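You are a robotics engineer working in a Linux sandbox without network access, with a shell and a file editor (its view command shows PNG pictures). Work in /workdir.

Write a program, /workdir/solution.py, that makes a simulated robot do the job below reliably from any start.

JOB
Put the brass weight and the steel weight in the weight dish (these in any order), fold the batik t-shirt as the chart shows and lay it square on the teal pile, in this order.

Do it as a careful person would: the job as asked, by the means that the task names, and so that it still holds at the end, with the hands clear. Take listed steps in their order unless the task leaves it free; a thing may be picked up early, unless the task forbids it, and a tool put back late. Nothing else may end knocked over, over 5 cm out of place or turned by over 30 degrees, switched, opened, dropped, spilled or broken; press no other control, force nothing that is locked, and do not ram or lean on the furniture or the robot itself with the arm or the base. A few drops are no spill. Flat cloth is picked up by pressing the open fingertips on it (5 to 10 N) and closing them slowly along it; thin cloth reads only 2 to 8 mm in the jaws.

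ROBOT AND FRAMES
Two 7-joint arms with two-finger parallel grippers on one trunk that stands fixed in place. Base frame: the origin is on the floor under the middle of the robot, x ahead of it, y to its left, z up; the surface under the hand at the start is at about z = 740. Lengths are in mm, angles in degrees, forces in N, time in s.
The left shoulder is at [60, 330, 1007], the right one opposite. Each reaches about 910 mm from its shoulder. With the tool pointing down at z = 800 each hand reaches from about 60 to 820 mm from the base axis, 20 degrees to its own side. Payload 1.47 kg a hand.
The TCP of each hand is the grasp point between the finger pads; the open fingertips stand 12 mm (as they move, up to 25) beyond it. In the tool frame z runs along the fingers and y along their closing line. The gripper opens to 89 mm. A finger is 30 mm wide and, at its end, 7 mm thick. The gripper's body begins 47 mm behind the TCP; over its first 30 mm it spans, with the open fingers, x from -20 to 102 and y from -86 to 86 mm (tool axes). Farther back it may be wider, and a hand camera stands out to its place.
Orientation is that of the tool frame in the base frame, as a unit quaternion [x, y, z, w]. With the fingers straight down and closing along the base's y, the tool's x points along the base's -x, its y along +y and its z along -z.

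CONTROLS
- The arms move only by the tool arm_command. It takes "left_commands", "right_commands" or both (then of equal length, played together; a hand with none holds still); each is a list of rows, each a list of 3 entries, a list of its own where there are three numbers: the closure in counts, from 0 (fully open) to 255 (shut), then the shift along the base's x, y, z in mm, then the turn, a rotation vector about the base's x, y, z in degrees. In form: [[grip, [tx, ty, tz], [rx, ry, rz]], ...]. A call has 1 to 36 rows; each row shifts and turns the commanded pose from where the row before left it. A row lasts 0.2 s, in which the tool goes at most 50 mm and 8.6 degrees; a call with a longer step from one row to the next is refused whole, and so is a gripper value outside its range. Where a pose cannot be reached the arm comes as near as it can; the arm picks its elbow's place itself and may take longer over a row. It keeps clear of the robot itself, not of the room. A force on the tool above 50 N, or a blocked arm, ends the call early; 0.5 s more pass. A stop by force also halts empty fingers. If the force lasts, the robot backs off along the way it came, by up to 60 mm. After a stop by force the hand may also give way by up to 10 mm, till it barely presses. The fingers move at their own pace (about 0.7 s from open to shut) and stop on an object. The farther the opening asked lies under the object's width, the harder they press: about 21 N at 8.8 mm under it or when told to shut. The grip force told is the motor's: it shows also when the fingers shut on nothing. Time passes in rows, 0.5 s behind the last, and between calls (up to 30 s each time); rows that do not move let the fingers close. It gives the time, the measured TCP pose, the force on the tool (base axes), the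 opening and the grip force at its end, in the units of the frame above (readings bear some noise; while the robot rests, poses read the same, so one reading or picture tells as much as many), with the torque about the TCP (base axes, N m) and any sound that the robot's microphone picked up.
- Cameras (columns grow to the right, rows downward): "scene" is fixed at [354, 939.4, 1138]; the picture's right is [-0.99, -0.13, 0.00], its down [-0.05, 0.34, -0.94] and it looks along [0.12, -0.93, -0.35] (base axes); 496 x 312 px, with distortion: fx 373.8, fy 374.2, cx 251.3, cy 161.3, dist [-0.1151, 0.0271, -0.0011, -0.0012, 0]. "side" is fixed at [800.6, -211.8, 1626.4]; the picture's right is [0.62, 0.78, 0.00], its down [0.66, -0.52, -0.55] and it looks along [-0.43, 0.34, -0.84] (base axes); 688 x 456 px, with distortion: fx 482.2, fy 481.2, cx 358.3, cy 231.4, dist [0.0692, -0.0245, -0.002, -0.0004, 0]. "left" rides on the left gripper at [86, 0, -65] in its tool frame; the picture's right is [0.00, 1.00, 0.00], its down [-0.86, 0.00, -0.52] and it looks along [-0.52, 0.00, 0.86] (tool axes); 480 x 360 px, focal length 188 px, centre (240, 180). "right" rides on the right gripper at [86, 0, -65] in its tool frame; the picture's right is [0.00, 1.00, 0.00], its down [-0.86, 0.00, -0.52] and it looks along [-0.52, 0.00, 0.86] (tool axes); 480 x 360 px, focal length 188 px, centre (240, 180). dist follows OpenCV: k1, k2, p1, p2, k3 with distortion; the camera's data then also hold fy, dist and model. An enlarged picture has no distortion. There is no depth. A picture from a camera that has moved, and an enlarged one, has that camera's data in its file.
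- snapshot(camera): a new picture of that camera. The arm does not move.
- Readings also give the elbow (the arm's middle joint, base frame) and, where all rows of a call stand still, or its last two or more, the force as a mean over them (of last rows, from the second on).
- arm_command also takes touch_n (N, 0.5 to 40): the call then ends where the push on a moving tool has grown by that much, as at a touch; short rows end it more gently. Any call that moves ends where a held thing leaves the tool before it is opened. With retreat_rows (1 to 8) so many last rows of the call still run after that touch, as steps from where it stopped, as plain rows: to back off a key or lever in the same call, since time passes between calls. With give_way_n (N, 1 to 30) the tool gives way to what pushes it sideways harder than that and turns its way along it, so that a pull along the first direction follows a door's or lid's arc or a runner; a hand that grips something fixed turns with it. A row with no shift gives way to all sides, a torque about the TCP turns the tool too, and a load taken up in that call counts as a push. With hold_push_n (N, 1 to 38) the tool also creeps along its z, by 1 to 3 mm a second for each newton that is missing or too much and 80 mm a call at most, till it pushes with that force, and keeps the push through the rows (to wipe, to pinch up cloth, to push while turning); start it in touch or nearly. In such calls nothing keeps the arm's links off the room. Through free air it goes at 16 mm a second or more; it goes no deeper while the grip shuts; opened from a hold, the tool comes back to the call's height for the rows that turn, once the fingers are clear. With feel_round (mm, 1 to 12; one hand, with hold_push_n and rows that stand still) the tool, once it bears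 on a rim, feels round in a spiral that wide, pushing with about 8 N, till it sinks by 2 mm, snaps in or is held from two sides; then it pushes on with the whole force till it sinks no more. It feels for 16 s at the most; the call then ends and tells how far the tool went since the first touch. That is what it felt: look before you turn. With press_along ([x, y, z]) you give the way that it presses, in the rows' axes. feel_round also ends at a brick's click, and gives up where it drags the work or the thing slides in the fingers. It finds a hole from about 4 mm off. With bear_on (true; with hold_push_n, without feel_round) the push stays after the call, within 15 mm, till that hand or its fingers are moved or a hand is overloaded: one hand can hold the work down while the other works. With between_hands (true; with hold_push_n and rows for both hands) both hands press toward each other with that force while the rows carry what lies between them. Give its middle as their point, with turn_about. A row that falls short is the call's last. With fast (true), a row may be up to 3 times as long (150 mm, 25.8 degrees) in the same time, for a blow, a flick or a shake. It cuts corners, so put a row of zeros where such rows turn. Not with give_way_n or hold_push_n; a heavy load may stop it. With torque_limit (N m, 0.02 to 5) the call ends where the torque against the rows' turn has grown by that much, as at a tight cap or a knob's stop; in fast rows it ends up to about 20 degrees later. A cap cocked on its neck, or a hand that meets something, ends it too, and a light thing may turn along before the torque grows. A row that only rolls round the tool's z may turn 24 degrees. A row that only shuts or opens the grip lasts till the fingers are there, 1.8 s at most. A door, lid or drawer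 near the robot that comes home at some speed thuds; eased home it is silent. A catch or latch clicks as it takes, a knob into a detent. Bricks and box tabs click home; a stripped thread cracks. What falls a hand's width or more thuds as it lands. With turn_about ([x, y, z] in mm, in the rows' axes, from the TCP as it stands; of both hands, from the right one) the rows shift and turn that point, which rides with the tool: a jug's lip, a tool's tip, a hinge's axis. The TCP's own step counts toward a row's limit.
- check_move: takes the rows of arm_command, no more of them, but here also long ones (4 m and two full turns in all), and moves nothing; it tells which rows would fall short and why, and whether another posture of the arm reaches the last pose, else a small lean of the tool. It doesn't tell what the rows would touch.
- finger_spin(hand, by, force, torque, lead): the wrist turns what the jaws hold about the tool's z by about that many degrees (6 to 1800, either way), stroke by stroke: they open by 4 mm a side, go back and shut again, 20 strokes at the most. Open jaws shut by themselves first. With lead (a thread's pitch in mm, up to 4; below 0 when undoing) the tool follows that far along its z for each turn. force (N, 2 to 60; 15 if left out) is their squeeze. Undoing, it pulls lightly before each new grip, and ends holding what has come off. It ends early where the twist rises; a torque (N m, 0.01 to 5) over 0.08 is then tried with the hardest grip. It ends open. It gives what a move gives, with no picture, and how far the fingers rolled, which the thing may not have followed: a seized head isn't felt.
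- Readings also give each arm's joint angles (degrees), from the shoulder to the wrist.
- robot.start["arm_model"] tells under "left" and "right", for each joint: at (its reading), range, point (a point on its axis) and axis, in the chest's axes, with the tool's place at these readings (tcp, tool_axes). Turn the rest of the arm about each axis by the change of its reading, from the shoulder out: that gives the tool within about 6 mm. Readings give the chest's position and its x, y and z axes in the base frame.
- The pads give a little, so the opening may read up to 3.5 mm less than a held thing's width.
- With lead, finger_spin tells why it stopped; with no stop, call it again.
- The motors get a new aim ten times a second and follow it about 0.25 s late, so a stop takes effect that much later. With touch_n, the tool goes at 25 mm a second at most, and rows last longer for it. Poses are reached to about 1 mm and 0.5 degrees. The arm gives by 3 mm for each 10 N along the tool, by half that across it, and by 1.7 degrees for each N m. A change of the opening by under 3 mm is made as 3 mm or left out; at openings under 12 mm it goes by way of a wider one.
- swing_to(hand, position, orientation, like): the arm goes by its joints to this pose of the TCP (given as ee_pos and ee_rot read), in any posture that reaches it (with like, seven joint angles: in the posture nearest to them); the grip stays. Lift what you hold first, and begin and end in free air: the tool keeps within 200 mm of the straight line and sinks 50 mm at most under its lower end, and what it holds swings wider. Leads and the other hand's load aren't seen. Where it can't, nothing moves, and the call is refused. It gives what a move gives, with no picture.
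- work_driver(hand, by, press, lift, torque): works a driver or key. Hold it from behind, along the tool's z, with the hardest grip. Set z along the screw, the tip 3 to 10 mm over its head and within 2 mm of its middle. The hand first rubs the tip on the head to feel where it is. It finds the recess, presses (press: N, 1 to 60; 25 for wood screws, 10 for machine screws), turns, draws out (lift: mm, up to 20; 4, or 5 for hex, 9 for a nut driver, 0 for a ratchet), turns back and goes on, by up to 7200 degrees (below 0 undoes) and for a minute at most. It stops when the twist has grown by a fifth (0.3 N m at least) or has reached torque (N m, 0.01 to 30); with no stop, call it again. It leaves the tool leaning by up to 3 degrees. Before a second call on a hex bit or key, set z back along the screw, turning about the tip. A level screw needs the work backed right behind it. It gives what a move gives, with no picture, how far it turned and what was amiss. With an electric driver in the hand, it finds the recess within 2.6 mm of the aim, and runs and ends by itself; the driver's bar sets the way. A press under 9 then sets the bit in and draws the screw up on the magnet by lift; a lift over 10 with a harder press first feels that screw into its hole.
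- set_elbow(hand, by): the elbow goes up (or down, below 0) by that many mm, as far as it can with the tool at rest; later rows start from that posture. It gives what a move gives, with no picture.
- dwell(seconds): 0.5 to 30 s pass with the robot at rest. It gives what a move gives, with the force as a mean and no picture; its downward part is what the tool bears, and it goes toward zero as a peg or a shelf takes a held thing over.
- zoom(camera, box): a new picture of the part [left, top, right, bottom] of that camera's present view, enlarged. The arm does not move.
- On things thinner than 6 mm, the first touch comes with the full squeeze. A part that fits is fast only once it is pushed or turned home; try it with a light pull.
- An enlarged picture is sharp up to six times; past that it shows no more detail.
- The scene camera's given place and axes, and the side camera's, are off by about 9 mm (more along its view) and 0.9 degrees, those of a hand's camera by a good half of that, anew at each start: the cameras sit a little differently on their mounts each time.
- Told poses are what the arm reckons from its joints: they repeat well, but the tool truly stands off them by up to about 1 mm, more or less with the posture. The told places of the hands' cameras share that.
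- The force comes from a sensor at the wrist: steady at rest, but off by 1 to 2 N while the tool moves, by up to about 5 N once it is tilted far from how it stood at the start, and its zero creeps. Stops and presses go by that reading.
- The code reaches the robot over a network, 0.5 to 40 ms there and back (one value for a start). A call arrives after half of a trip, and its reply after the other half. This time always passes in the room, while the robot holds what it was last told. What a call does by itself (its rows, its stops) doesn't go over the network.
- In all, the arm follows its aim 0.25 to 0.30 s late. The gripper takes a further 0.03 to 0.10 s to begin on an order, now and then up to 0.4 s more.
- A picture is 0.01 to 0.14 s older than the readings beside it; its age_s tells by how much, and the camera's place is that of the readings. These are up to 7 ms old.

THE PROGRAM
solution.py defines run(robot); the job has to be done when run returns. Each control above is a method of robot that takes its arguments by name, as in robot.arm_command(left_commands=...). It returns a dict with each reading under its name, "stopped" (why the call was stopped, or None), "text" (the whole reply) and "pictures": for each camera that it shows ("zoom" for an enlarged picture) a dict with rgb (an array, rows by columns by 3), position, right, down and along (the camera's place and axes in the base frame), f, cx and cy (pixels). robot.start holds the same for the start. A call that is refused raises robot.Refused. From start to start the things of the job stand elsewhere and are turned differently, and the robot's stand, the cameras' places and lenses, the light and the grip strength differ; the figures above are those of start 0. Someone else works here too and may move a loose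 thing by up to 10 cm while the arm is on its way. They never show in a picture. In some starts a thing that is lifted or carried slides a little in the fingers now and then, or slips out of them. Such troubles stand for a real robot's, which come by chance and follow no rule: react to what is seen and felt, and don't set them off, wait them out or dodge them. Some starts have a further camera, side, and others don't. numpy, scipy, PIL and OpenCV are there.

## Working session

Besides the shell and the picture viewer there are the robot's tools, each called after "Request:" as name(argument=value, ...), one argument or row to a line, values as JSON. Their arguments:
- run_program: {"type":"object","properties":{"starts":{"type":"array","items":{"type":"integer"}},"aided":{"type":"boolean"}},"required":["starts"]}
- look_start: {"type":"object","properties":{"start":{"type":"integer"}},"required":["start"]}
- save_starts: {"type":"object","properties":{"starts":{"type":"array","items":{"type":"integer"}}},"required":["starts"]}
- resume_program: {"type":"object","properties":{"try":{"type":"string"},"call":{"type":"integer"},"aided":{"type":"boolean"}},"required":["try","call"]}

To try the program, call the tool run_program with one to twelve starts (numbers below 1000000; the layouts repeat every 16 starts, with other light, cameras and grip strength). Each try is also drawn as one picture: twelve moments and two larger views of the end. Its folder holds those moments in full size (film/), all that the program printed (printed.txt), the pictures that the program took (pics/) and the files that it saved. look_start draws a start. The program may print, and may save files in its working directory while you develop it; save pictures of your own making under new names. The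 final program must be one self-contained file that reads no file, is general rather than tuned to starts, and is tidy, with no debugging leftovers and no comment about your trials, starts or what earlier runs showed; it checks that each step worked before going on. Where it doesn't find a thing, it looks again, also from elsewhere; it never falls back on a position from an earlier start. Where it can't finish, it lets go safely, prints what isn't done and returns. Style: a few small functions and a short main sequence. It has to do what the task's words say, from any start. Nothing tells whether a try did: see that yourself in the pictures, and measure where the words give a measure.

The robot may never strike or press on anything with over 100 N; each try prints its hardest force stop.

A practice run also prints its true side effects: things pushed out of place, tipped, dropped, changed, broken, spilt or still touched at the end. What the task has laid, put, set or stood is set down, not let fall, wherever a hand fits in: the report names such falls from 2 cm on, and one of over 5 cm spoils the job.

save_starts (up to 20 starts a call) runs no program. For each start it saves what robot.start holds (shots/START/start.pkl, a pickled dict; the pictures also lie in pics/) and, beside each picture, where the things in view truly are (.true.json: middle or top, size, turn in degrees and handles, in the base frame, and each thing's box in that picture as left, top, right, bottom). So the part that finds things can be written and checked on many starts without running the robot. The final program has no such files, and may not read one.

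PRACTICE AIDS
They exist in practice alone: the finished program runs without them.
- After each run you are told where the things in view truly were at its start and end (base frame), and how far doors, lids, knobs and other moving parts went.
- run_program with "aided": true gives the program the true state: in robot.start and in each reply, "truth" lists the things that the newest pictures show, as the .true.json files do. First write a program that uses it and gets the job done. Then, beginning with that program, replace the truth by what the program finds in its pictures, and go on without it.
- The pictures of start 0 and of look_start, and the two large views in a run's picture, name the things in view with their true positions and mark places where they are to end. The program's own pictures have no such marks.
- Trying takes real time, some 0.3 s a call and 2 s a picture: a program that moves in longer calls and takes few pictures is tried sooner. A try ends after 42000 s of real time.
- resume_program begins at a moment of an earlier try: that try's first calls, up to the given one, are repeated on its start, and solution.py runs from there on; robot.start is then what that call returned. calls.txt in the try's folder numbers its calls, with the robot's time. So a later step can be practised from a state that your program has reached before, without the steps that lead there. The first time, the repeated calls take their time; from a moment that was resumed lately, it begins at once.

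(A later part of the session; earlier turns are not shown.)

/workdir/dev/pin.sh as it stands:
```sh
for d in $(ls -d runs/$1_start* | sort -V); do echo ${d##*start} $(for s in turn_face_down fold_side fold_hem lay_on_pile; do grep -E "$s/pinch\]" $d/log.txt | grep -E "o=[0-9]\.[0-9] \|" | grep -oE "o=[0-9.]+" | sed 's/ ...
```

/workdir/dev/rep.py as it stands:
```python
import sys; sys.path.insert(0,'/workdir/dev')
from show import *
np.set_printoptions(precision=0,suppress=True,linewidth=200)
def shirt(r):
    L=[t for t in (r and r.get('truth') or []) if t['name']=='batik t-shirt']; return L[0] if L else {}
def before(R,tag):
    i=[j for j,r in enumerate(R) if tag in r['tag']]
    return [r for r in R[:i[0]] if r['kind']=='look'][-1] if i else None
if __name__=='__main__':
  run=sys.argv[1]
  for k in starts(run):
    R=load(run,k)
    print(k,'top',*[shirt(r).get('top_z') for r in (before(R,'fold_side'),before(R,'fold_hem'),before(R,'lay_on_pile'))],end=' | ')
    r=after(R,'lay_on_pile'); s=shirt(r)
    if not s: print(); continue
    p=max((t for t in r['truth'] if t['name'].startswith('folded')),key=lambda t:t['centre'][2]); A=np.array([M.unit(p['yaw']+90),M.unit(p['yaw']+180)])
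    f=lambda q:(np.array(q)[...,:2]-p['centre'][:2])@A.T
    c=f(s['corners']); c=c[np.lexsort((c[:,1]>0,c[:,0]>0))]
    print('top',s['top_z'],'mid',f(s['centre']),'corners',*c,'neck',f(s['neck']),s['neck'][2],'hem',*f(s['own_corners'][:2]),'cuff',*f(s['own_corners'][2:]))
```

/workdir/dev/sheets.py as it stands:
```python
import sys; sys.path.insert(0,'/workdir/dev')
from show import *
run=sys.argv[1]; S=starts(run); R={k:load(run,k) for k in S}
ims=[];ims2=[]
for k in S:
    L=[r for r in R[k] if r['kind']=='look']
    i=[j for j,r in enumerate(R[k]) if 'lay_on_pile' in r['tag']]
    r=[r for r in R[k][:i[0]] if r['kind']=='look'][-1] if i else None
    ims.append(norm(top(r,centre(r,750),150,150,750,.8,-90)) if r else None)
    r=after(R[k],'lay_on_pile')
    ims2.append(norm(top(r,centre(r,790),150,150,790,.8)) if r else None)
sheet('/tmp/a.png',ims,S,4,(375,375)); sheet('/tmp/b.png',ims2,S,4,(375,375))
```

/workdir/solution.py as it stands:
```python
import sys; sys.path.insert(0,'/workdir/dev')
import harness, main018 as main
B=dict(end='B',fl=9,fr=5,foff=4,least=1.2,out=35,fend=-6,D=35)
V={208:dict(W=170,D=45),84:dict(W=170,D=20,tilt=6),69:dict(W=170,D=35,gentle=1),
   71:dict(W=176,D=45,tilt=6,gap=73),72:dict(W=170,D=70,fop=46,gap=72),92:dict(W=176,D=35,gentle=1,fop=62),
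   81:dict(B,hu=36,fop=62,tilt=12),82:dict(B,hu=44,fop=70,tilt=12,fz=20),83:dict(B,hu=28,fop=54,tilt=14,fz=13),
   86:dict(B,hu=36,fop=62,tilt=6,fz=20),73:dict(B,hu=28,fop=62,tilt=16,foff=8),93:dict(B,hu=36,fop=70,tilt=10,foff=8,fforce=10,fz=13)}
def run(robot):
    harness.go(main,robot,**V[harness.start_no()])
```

View /tmp/a.png

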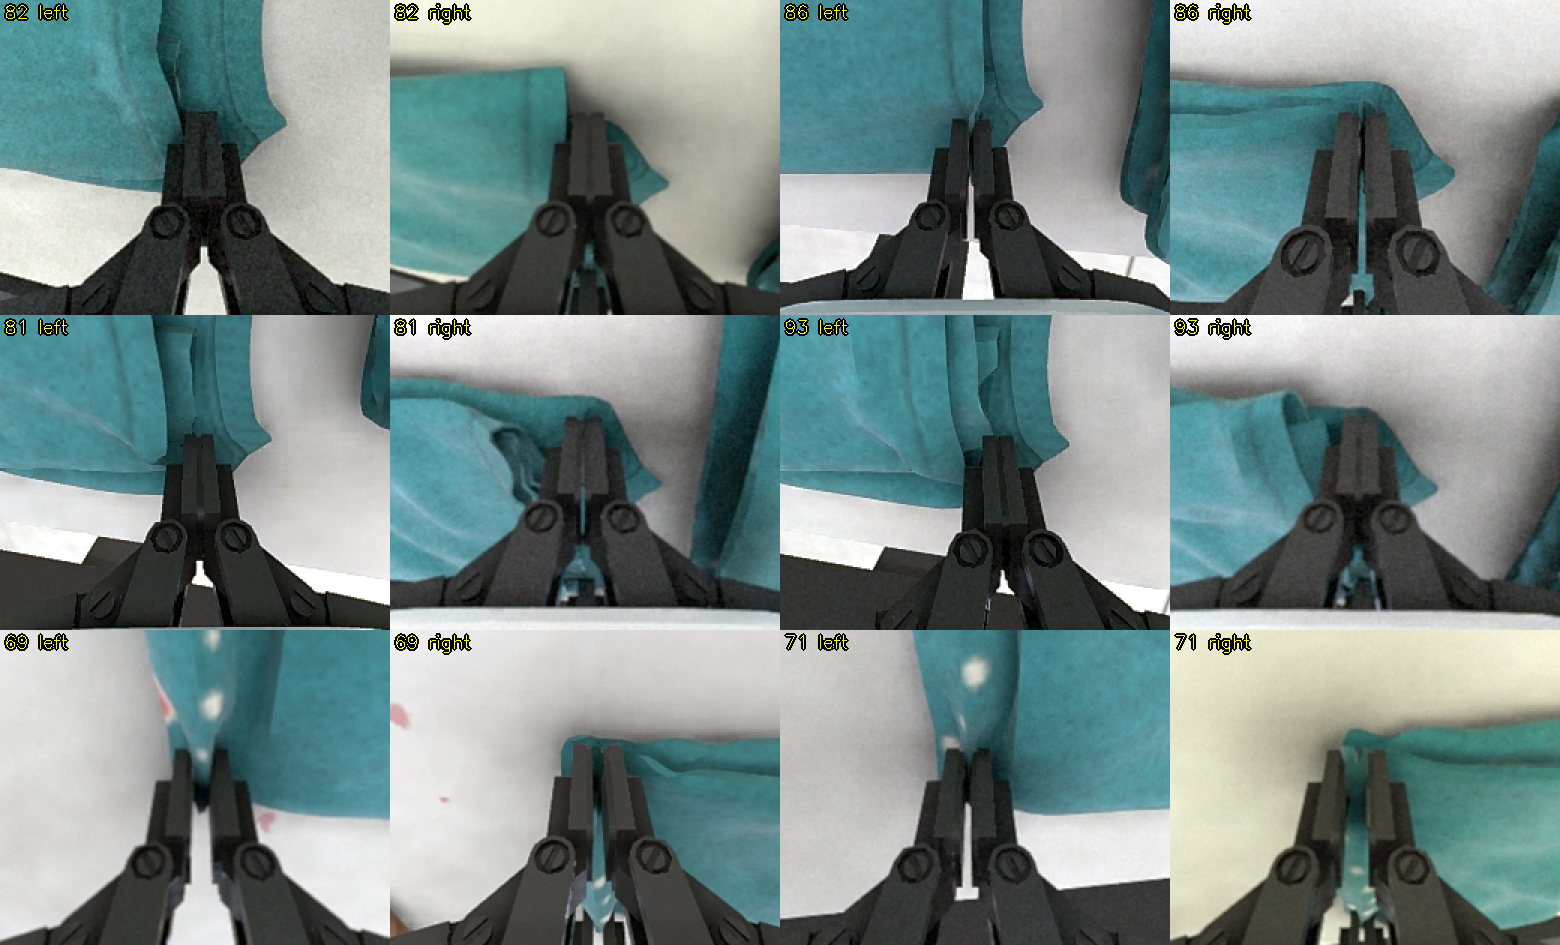

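```bash
cd /workdir && python dev/rep.py 016; sh dev/pin.sh 016 | cut -c1-120; cat runs/016_start*/solution.py 2>/dev/null | head -20; ls runs/016_start64 runs/ | head -40; for k in $(ls runs | grep 016_); do head -1 runs/$k/log.txt | cut -c1-250; done; python dev/sheets.py 016
```

```text
56 top 758.0 761.0 777.0 | top 814.0 mid [-5. -1.] corners [-105.  -89.] [-102.   83.] [  89. -108.] [100.  93.] neck [105.  -5.] 790.0 hem [108.  55.] [102. -70.] cuff [18. 51.] [ 45. -42.]
59 top 758.0 767.0 773.0 | top 814.0 mid [-7. -1.] corners [-105.  -81.] [-109.   80.] [  93. -111.] [107.  78.] neck [100.  22.] 790.0 hem [103.  40.] [  95. -103.] cuff [35. 51.] [ 26. -37.]
62 top 758.0 769.0 776.0 | top 818.0 mid [3. 6.] corners [-107.  -89.] [-86.  94.] [  86. -111.] [ 85. 135.] neck [109. -26.] 789.0 hem [82. 94.] [102. -73.] cuff [26. 34.] [100.  71.]
65 top 759.0 767.0 780.0 | top 820.0 mid [-6. -3.] corners [-104.  -82.] [-101.   80.] [ 96. -91.] [ 90. 101.] neck [99.  4.] 784.0 hem [96. 58.] [ 95. -52.] cuff [36. 44.] [ 28. -48.]
66 top 758.0 768.0 775.0 | top 818.0 mid [19. -1.] corners [-81. -92.] [-84.  82.] [ 103. -122.] [ 97. 120.] neck [122.  -4.] 767.0 hem [ 81. 103.] [  94. -117.] cuff [81. 21.] [98. -6.]
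67 top 759.0 761.0 772.0 | top 813.0 mid [-4.  0.] corners [-102.  -91.] [-105.   82.] [ 98. -90.] [ 99. 113.] neck [103.  -2.] 788.0 hem [107.  96.] [107. -51.] cuff [29. 48.] [ 41. -46.]
68 top 758.0 763.0 774.0 | top 819.0 mid [-8.  1.] corners [-111.  -85.] [-101.   89.] [  77. -104.] [ 87. 109.] neck [97. -9.] 784.0 hem [78. 98.] [ 87. -51.] cuff [26. 37.] [ 62. -22.]
70 top 758.0 772.0 777.0 | top 816.0 mid [-11.   2.] corners [-103.  -86.] [-109.   91.] [ 90. -96.] [99. 88.] neck [96.  8.] 787.0 hem [104.  64.] [ 96. -86.] cuff [14. 53.] [ 31. -48.]
76 top 759.0 761.0 None | 
77 top 757.0 769.0 775.0 | top 817.0 mid [-8. -4.] corners [-115.  -85.] [-100.   88.] [  80. -101.] [93. 96.] neck [101. -17.] 791.0 hem [105.  44.] [ 91. -64.] cuff [25. 38.] [ 47. -39.]
79 top 759.0 762.0 771.0 | top 821.0 mid [ 2. -5.] corners [-99. -92.] [-97.  81.] [  91. -118.] [ 91. 101.] neck [105. -10.] 790.0 hem [97. 94.] [110. -93.] cuff [57. 20.] [ 60. -31.]
192 top 758.0 761.0 776.0 | top 818.0 mid [-3. -1.] corners [-110.  -88.] [-99.  86.] [  86. -102.] [110.  86.] neck [101. -15.] 784.0 hem [110.  86.] [ 95. -54.] cuff [21. 47.] [ 64. -24.]
56 4.1 3.1 | 3.1 2.0 | 4.4 6.1 | 6.8 8.2 | packet -90.75 [395.4 -19.7] [218. 186.6] 224.71917238005818 -0.119246 0
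59 4.2 2.7 | 5.7 1.9 | 5.7 8.0 | 7.6 6.5 | packet -90.0 [384. -15.] [213.3 191.1] 224.83333333333331 0.5 0
62 5.6 3.3 | 3.3 2.0 | 5.0 6.3 | 2.3 7.6 | packet -90.75 [396. -19.5] [220.8 186. ] 226.55519848962166 -0.822759 0
65 4.0 4.3 | 6.0 1.9 | 4.8 6.0 | 5.2 7.6 | packet -89.25 [425.9 -25.7] [216.9 180.8] 223.75461392696246 -0.009863 1
66 5.5 4.0 | 2.9 2.0 | 4.8 5.3 | 3.5 5.3 | packet -87.75 [396.5 -18.2] [213.6 182.4] 220.82892250264268 0.6800762 0
67 4.1 5.2 | 5.5 2.0 | 4.3 6.4 | 6.1 7.2 | packet -91.0 [393.8 -27.8] [221.7 183.3] 225.96261236063552 -0.7779767 0
68 4.7 4.3 | 2.3 2.0 | 4.3 3.9 | 3.9 9.4 | packet -89.0 [399.3 -21.7] [213.4 185.5] 225.0087282017409 0.358285266 0
70 5.2 4.4 | 4.1 1.9 | 3.3 3.7 | 6.3 7.0 | packet -89.75 [481.7 -22.7] [223.1 194.8] 228.01929344769405 -1.436717 0
76 4.0 2.9 | 6.1 2.1 | 0.0 0.0 | | 1
77 4.0 3.3 | 6.3 2.3 | 6.9 7.3 | 5.3 9.2 | packet -90.25 [430.3 -24.3] [222.4 185. ] 229.24573523544075 -0.046092 0
79 4.0 3.2 | 4.3 2.0 | 4.3 3.2 | 7.2 7.9 | packet -90.75 [426.9 -20.7] [217.1 181.3] 222.54152375541247 0.7781145 0
192 4.9 4.2 | 3.0 1.9 | 5.3 5.3 | 6.1 8.0 | packet -91.0 [399.9 -25. ] [219.2 185.5] 225.52464004586025 -0.6843095 1
import sys; sys.path.insert(0,'/workdir/dev')
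import harness, main016 as main
a=dict(fl=20,fr=0,tilt=0,fforce=7,fop=56); b=dict(fl=20,fr=0,tilt=8,fforce=7,fop=52); c=dict(fl=15,fr=8,tilt=0,fforce=10,fop=52); d=dict(fl=15,fr=8,tilt=8,fforce=7,fop=48)
V={192:dict(a,D=35,fz=14),65:dict(a,D=60,fz=20),66:dict(a,D=60,fz=14,hop=46),
   67:dict(b,D=35,fz=20),68:dict(b,D=60,fz=14),56:dict(b,D=80,fz=17,hop=46),
   59:dict(c,D=35,fz=14,hop=38),76:dict(c,D=60,fz=20),77:dict(c,D=80,fz=17,hoff=8,hop=46),
   62:dict(d,D=35,fz=20,hoff=8,hop=46),79:dict(d,D=60,fz=14,hop=38),70:dict(d,D=60,fz=17,hoff=8,hop=42)}
def run(robot):
    harness.go(main,robot,**V[harness.start_no()])
import sys; sys.path.insert(0,'/workdir/dev')
import harness, main016 as main
a=dict(fl=20,fr=0,tilt=0,fforce=7,fop=56); b=dict(fl=20,fr=0,tilt=8,fforce=7,fop=52); c=dict(fl=15,fr=8,tilt=0,fforce=10,fop=52); d=dict(fl=15,fr=8,tilt=8,fforce=7,fop=48)
V={192:dict(a,D=35,fz=14),65:dict(a,D=60,fz=20),66:dict(a,D=60,fz=14,hop=46),
   67:dict(b,D=35,fz=20),68:dict(b,D=60,fz=14),56:dict(b,D=80,fz=17,hop=46),
   59:dict(c,D=35,fz=14,hop=38),76:dict(c,D=60,fz=20),77:dict(c,D=80,fz=17,hoff=8,hop=46),
   62:dict(d,D=35,fz=20,hoff=8,hop=46),79:dict(d,D=60,fz=14,hop=38),70:dict(d,D=60,fz=17,hoff=8,hop=42)}
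def run(robot):
    harness.go(main,robot,**V[harness.start_no()])
import sys; sys.path.insert(0,'/workdir/dev')
import harness, main016 as main
runs/:
002_start0
003_start0
004_start0
005_start0
006_start0
007_start0
007_start1
007_start12
007_start14
007_start6
007_start9
008_start0
008_start112
008_start128
008_start144
008_start16
008_start160
008_start176
008_start32
008_start48
008_start64
008_start80
008_start96
009_start0
009_start112
009_start128
009_start144
009_start16
009_start160
009_start176
009_start32
009_start48
009_start64
009_start80
009_start96
010_start17
010_start18
010_start19
010_start20
{'hop': 42, 'hoff': 4, 'hz': 13, 'hlean': 10, 'hu': -20, 'lag': 12, 'fop': 56, 'foff': 9, 'fforce': 7, 'D': 35, 'fz': 14, 'fl': 20, 'fr': 0, 'tilt': 0, 'gap': 69, 'steps': 2, 'fend': -10}
{'hop': 46, 'hoff': 4, 'hz': 13, 'hlean': 10, 'hu': -20, 'lag': 12, 'fop': 52, 'foff': 9, 'fforce': 7, 'D': 80, 'fz': 17, 'fl': 20, 'fr': 0, 'tilt': 8, 'gap': 69, 'steps': 2, 'fend': -10}
{'hop': 38, 'hoff': 4, 'hz': 13, 'hlean': 10, 'hu': -20, 'lag': 12, 'fop': 52, 'foff': 9, 'fforce': 10, 'D': 35, 'fz': 14, 'fl': 15, 'fr': 8, 'tilt': 0, 'gap': 69, 'steps': 2, 'fend': -10}
{'hop': 46, 'hoff': 8, 'hz': 13, 'hlean': 10, 'hu': -20, 'lag': 12, 'fop': 48, 'foff': 9, 'fforce': 7, 'D': 35, 'fz': 20, 'fl': 15, 'fr': 8, 'tilt': 8, 'gap': 69, 'steps': 2, 'fend': -10}
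{'hop': 42, 'hoff': 4, 'hz': 13, 'hlean': 10, 'hu': -20, 'lag': 12, 'fop': 56, 'foff': 9, 'fforce': 7, 'D': 60, 'fz': 20, 'fl': 20, 'fr': 0, 'tilt': 0, 'gap': 69, 'steps': 2, 'fend': -10}
{'hop': 46, 'hoff': 4, 'hz': 13, 'hlean': 10, 'hu': -20, 'lag': 12, 'fop': 56, 'foff': 9, 'fforce': 7, 'D': 60, 'fz': 14, 'fl': 20, 'fr': 0, 'tilt': 0, 'gap': 69, 'steps': 2, 'fend': -10}
{'hop': 42, 'hoff': 4, 'hz': 13, 'hlean': 10, 'hu': -20, 'lag': 12, 'fop': 52, 'foff': 9, 'fforce': 7, 'D': 35, 'fz': 20, 'fl': 20, 'fr': 0, 'tilt': 8, 'gap': 69, 'steps': 2, 'fend': -10}
{'hop': 42, 'hoff': 4, 'hz': 13, 'hlean': 10, 'hu': -20, 'lag': 12, 'fop': 52, 'foff': 9, 'fforce': 7, 'D': 60, 'fz': 14, 'fl': 20, 'fr': 0, 'tilt': 8, 'gap': 69, 'steps': 2, 'fend': -10}
{'hop': 42, 'hoff': 8, 'hz': 13, 'hlean': 10, 'hu': -20, 'lag': 12, 'fop': 48, 'foff': 9, 'fforce': 7, 'D': 60, 'fz': 17, 'fl': 15, 'fr': 8, 'tilt': 8, 'gap': 69, 'steps': 2, 'fend': -10}
{'hop': 42, 'hoff': 4, 'hz': 13, 'hlean': 10, 'hu': -20, 'lag': 12, 'fop': 52, 'foff': 9, 'fforce': 10, 'D': 60, 'fz': 20, 'fl': 15, 'fr': 8, 'tilt': 0, 'gap': 69, 'steps': 2, 'fend': -10}
{'hop': 46, 'hoff': 8, 'hz': 13, 'hlean': 10, 'hu': -20, 'lag': 12, 'fop': 52, 'foff': 9, 'fforce': 10, 'D': 80, 'fz': 17, 'fl': 15, 'fr': 8, 'tilt': 0, 'gap': 69, 'steps': 2, 'fend': -10}
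{'hop': 38, 'hoff': 4, 'hz': 13, 'hlean': 10, 'hu': -20, 'lag': 12, 'fop': 48, 'foff': 9, 'fforce': 7, 'D': 60, 'fz': 14, 'fl': 15, 'fr': 8, 'tilt': 8, 'gap': 69, 'steps': 2, 'fend': -10}ls: cannot access 'runs/016_start64': No such file or directory
```

View /tmp/b.png

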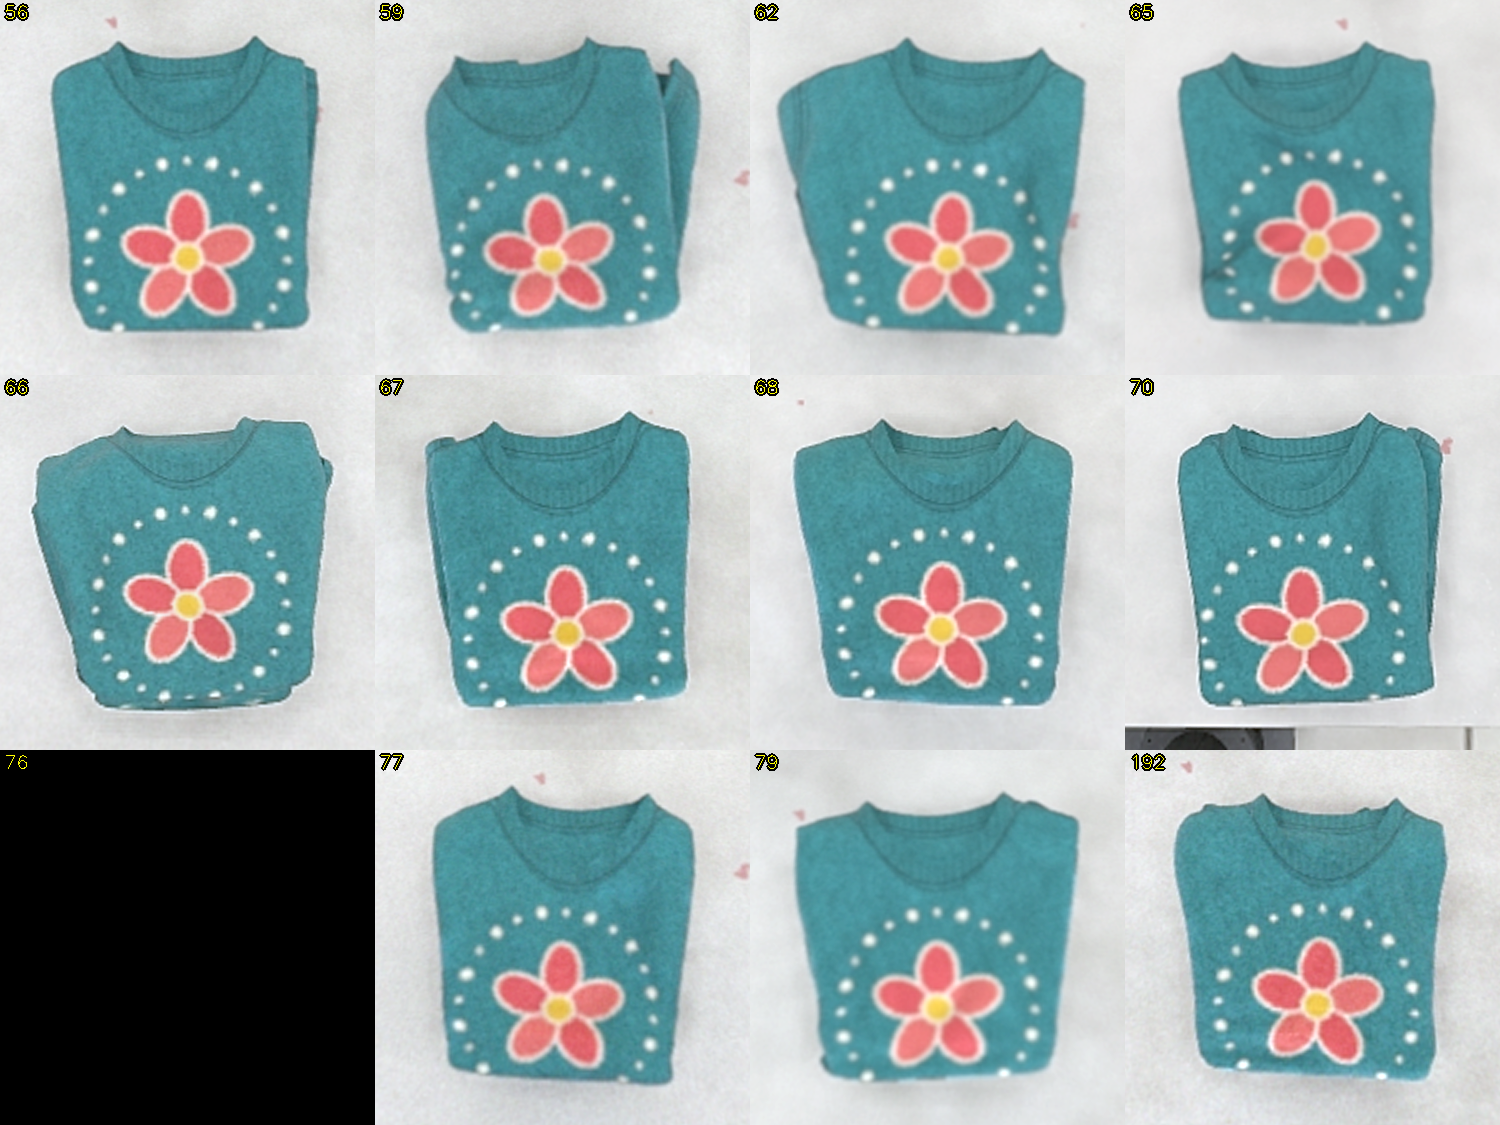

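```bash
cd /workdir
cat dev/sheet_lay.py; python dev/sheet_lay.py 018 71 92 208 69
```

```text
import sys; sys.path.insert(0,'/workdir/dev')
from rep import *
run=sys.argv[1]; S=[int(a) for a in sys.argv[2:]]
ims=[];lab=[]
for k in S:
    R=load(run,k); r=before(R,'lay_on_pile'); ims.append(norm(top(r,centre(r,750),130,185,750,.8,-90))); lab.append(k)
    for t in ('over','half','release'):
        i=pick(R,'lay_on_pile',t,'scene'); ims.append(None if i is None else norm(i)); lab.append(f'{k} {t}')
sheet('/tmp/a.png',ims,lab,4,(440,308))
```

View /tmp/a.png

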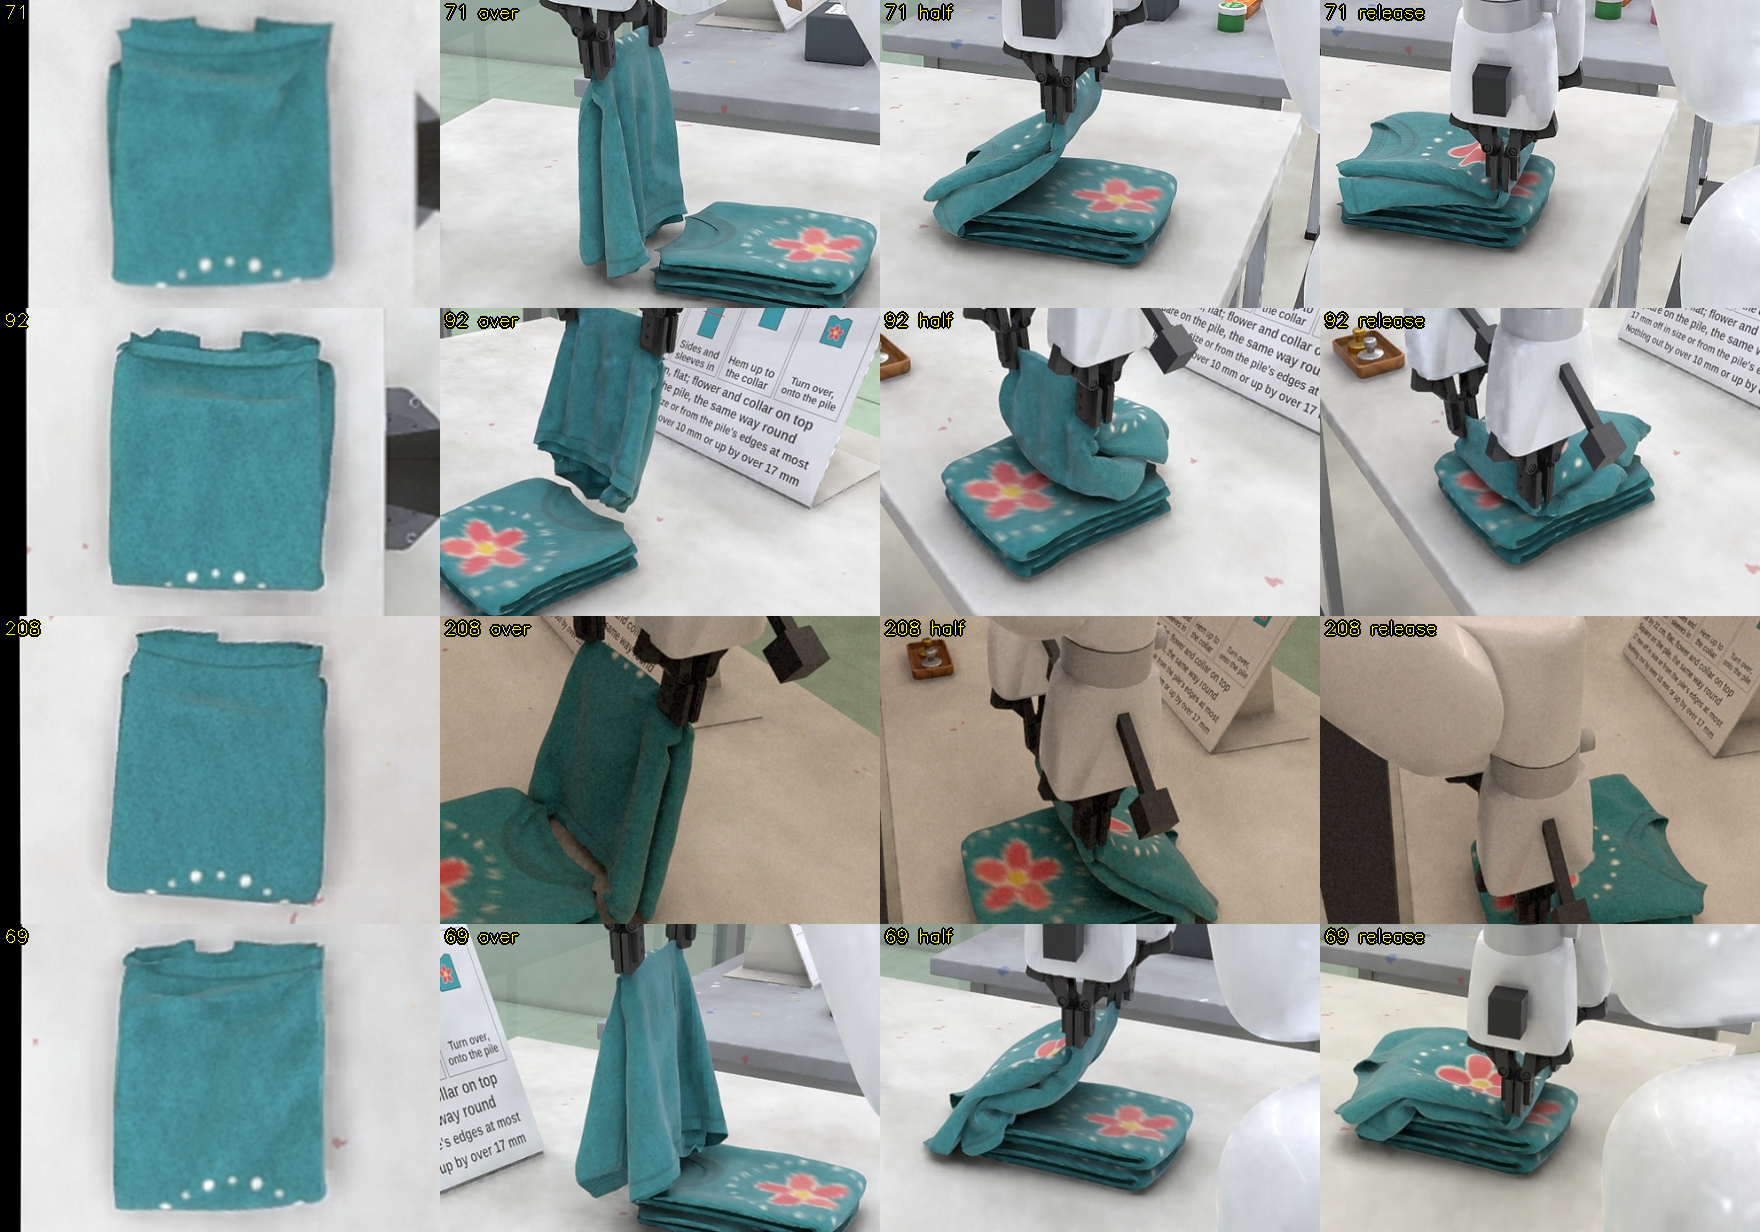

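```bash
cd /workdir && cat dev/dry.py; ls runs | grep 017; cat runs/017_start*/solution.py | head -40; tail -30 runs/017_start*/log.txt | head -50 | cut -c1-200
```

```text
import sys; sys.path.insert(0,'/workdir/dev')
import harness, main as M, numpy as np, cv2, traceback
def box(c,h,L,W):
    q=[np.array(c)+i*L/2*M.unit(h)+j*W/2*M.unit(h+90)-M.MAP_ORIGIN for i,j in((1,1),(1,-1),(-1,-1),(-1,1))]
    return M.Shape(cv2.fillConvexPoly(np.zeros(M.MAP_SIZE[::-1],np.uint8),np.int32(np.round(q)),1)>0,h)
def dry(robot,cases,**K):
    R=harness.instrument(M,robot); M.K.update(K); print(M.K); M.mark=lambda *a:None
    M.TABLE+=48; cmd=M.Arms.command
    def command(a,rows,**o):
        o.pop('hold_push_n',None); o.pop('press_along',None); cmd(a,rows,**o)
    M.Arms.command=command; M.Arms.opening=lambda a,h:5
    a=M.Arms(R)
    for h in M.HANDS: a.park(h)
    for xs,yc,pile in cases:
        print('CASE',xs,yc,pile)
        try:
            a.park('left'); a.move({'right':M.pose((xs-40,yc),960,180,(15,0))})
            p=M.fold_hem(a,box((xs,yc),-90,446,185))
            a.park('left'); a.swing('right',M.pose(p-[40,0],960,180,(15,0)))
            M.lay_on_pile(a,box(p,-90,225,185),box(pile[:2],pile[2],215,178),M.TABLE+30)
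        except Exception: traceback.print_exc(file=sys.stdout)
def pushes(robot):
    R=harness.instrument(M,robot); a=M.Arms(R)
    for h in M.HANDS: a.park(h)
    def cloth(near,z): 
        p=a.find('pile', lambda view: M.cloth_in(view, near, 0, 772, True), near, z, 'right', 15)
        print('SEEN',p.heading,p.middle,[(t['centre'],t['yaw']+90) for t in robot.snapshot(camera='right')['truth'] if 'folded' in t['name']]); return p
    t=np.array({1:(514,-592),9:(479,-557),13:(561,-534),4:(358,-591)}[harness.start_no()%16])
    home=cloth(t,990); goal=home.middle+[0,75]; print('GOAL',goal,home.heading*.7)
    M.push_pile(a,home,goal,home.heading*.7); p=cloth(goal,990)
    M.push_pile(a,p,home.middle,home.heading); cloth(home.middle,990)
017_start0
017_start16
017_start32
017_start48
017_start64
017_start80
import sys; sys.path.insert(0,'/workdir/dev')
import harness, main as M, numpy as np
def run(robot):
    k=harness.start_no(); R=harness.instrument(M,robot); a=M.Arms(R)
    x,y={0:(395,70),16:(430,70),32:(480,70),48:(395,-110),64:(430,-110),80:(480,-110)}[k]
    for h in M.HANDS: a.park(h)
    for turn in ((180,0) if y>0 else (180,)):
        a.park('left')
        g=M.pair(np.array([x,y]),800,-90,22,turn)
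        for h in ('right','left'): a.swing(h,M.shifted(g,(0,60*M.SIDE[h]),90)[h])
        for gap in (66,70,74):
            for fr in (0,5):
                M.K['gap']=gap; a.closure.update(left=M.counts(56),right=M.counts(56))
                a.move(M.pair(np.array([x,y]),800,-90,22,turn,fr))
                a.move(*[M.pair(np.array([x,y]),800,-90,l,turn,fr) for l in range(20,-1,-2)])
                print('RES',x,y,turn,gap,fr,a.pose('left'),[str(v)[:90] for kk,v in a.state.items() if 'out of reach' in kk])
        a.move(M.shifted(M.pair(np.array([x,y]),900,-90,22,turn)))
import sys; sys.path.insert(0,'/workdir/dev')
import harness, main as M, numpy as np
def run(robot):
    k=harness.start_no(); R=harness.instrument(M,robot); a=M.Arms(R)
    x,y={0:(395,70),16:(430,70),32:(480,70),48:(395,-110),64:(430,-110),80:(480,-110)}[k]
    for h in M.HANDS: a.park(h)
    for turn in ((180,0) if y>0 else (180,)):
        a.park('left')
        g=M.pair(np.array([x,y]),800,-90,22,turn)
        for h in ('right','left'): a.swing(h,M.shifted(g,(0,60*M.SIDE[h]),90)[h])
        for gap in (66,70,74):
            for fr in (0,5):
                M.K['gap']=gap; a.closure.update(left=M.counts(56),right=M.counts(56))
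                a.move(M.pair(np.array([x,y]),800,-90,22,turn,fr))
                a.move(*[M.pair(np.array([x,y]),800,-90,l,turn,fr) for l in range(20,-1,-2)])
                print('RES',x,y,turn,gap,fr,a.pose('left'),[str(v)[:90] for kk,v in a.state.items() if 'out of reach' in kk])
        a.move(M.shifted(M.pair(np.array([x,y]),900,-90,22,turn)))
import sys; sys.path.insert(0,'/workdir/dev')
import harness, main as M, numpy as np
def run(robot):
    k=harness.start_no(); R=harness.instrument(M,robot); a=M.Arms(R)
    x,y={0:(395,70),16:(430,70),32:(480,70),48:(395,-110),64:(430,-110),80:(480,-110)}[k]
    for h in M.HANDS: a.park(h)tail: option used in invalid context -- 3
```

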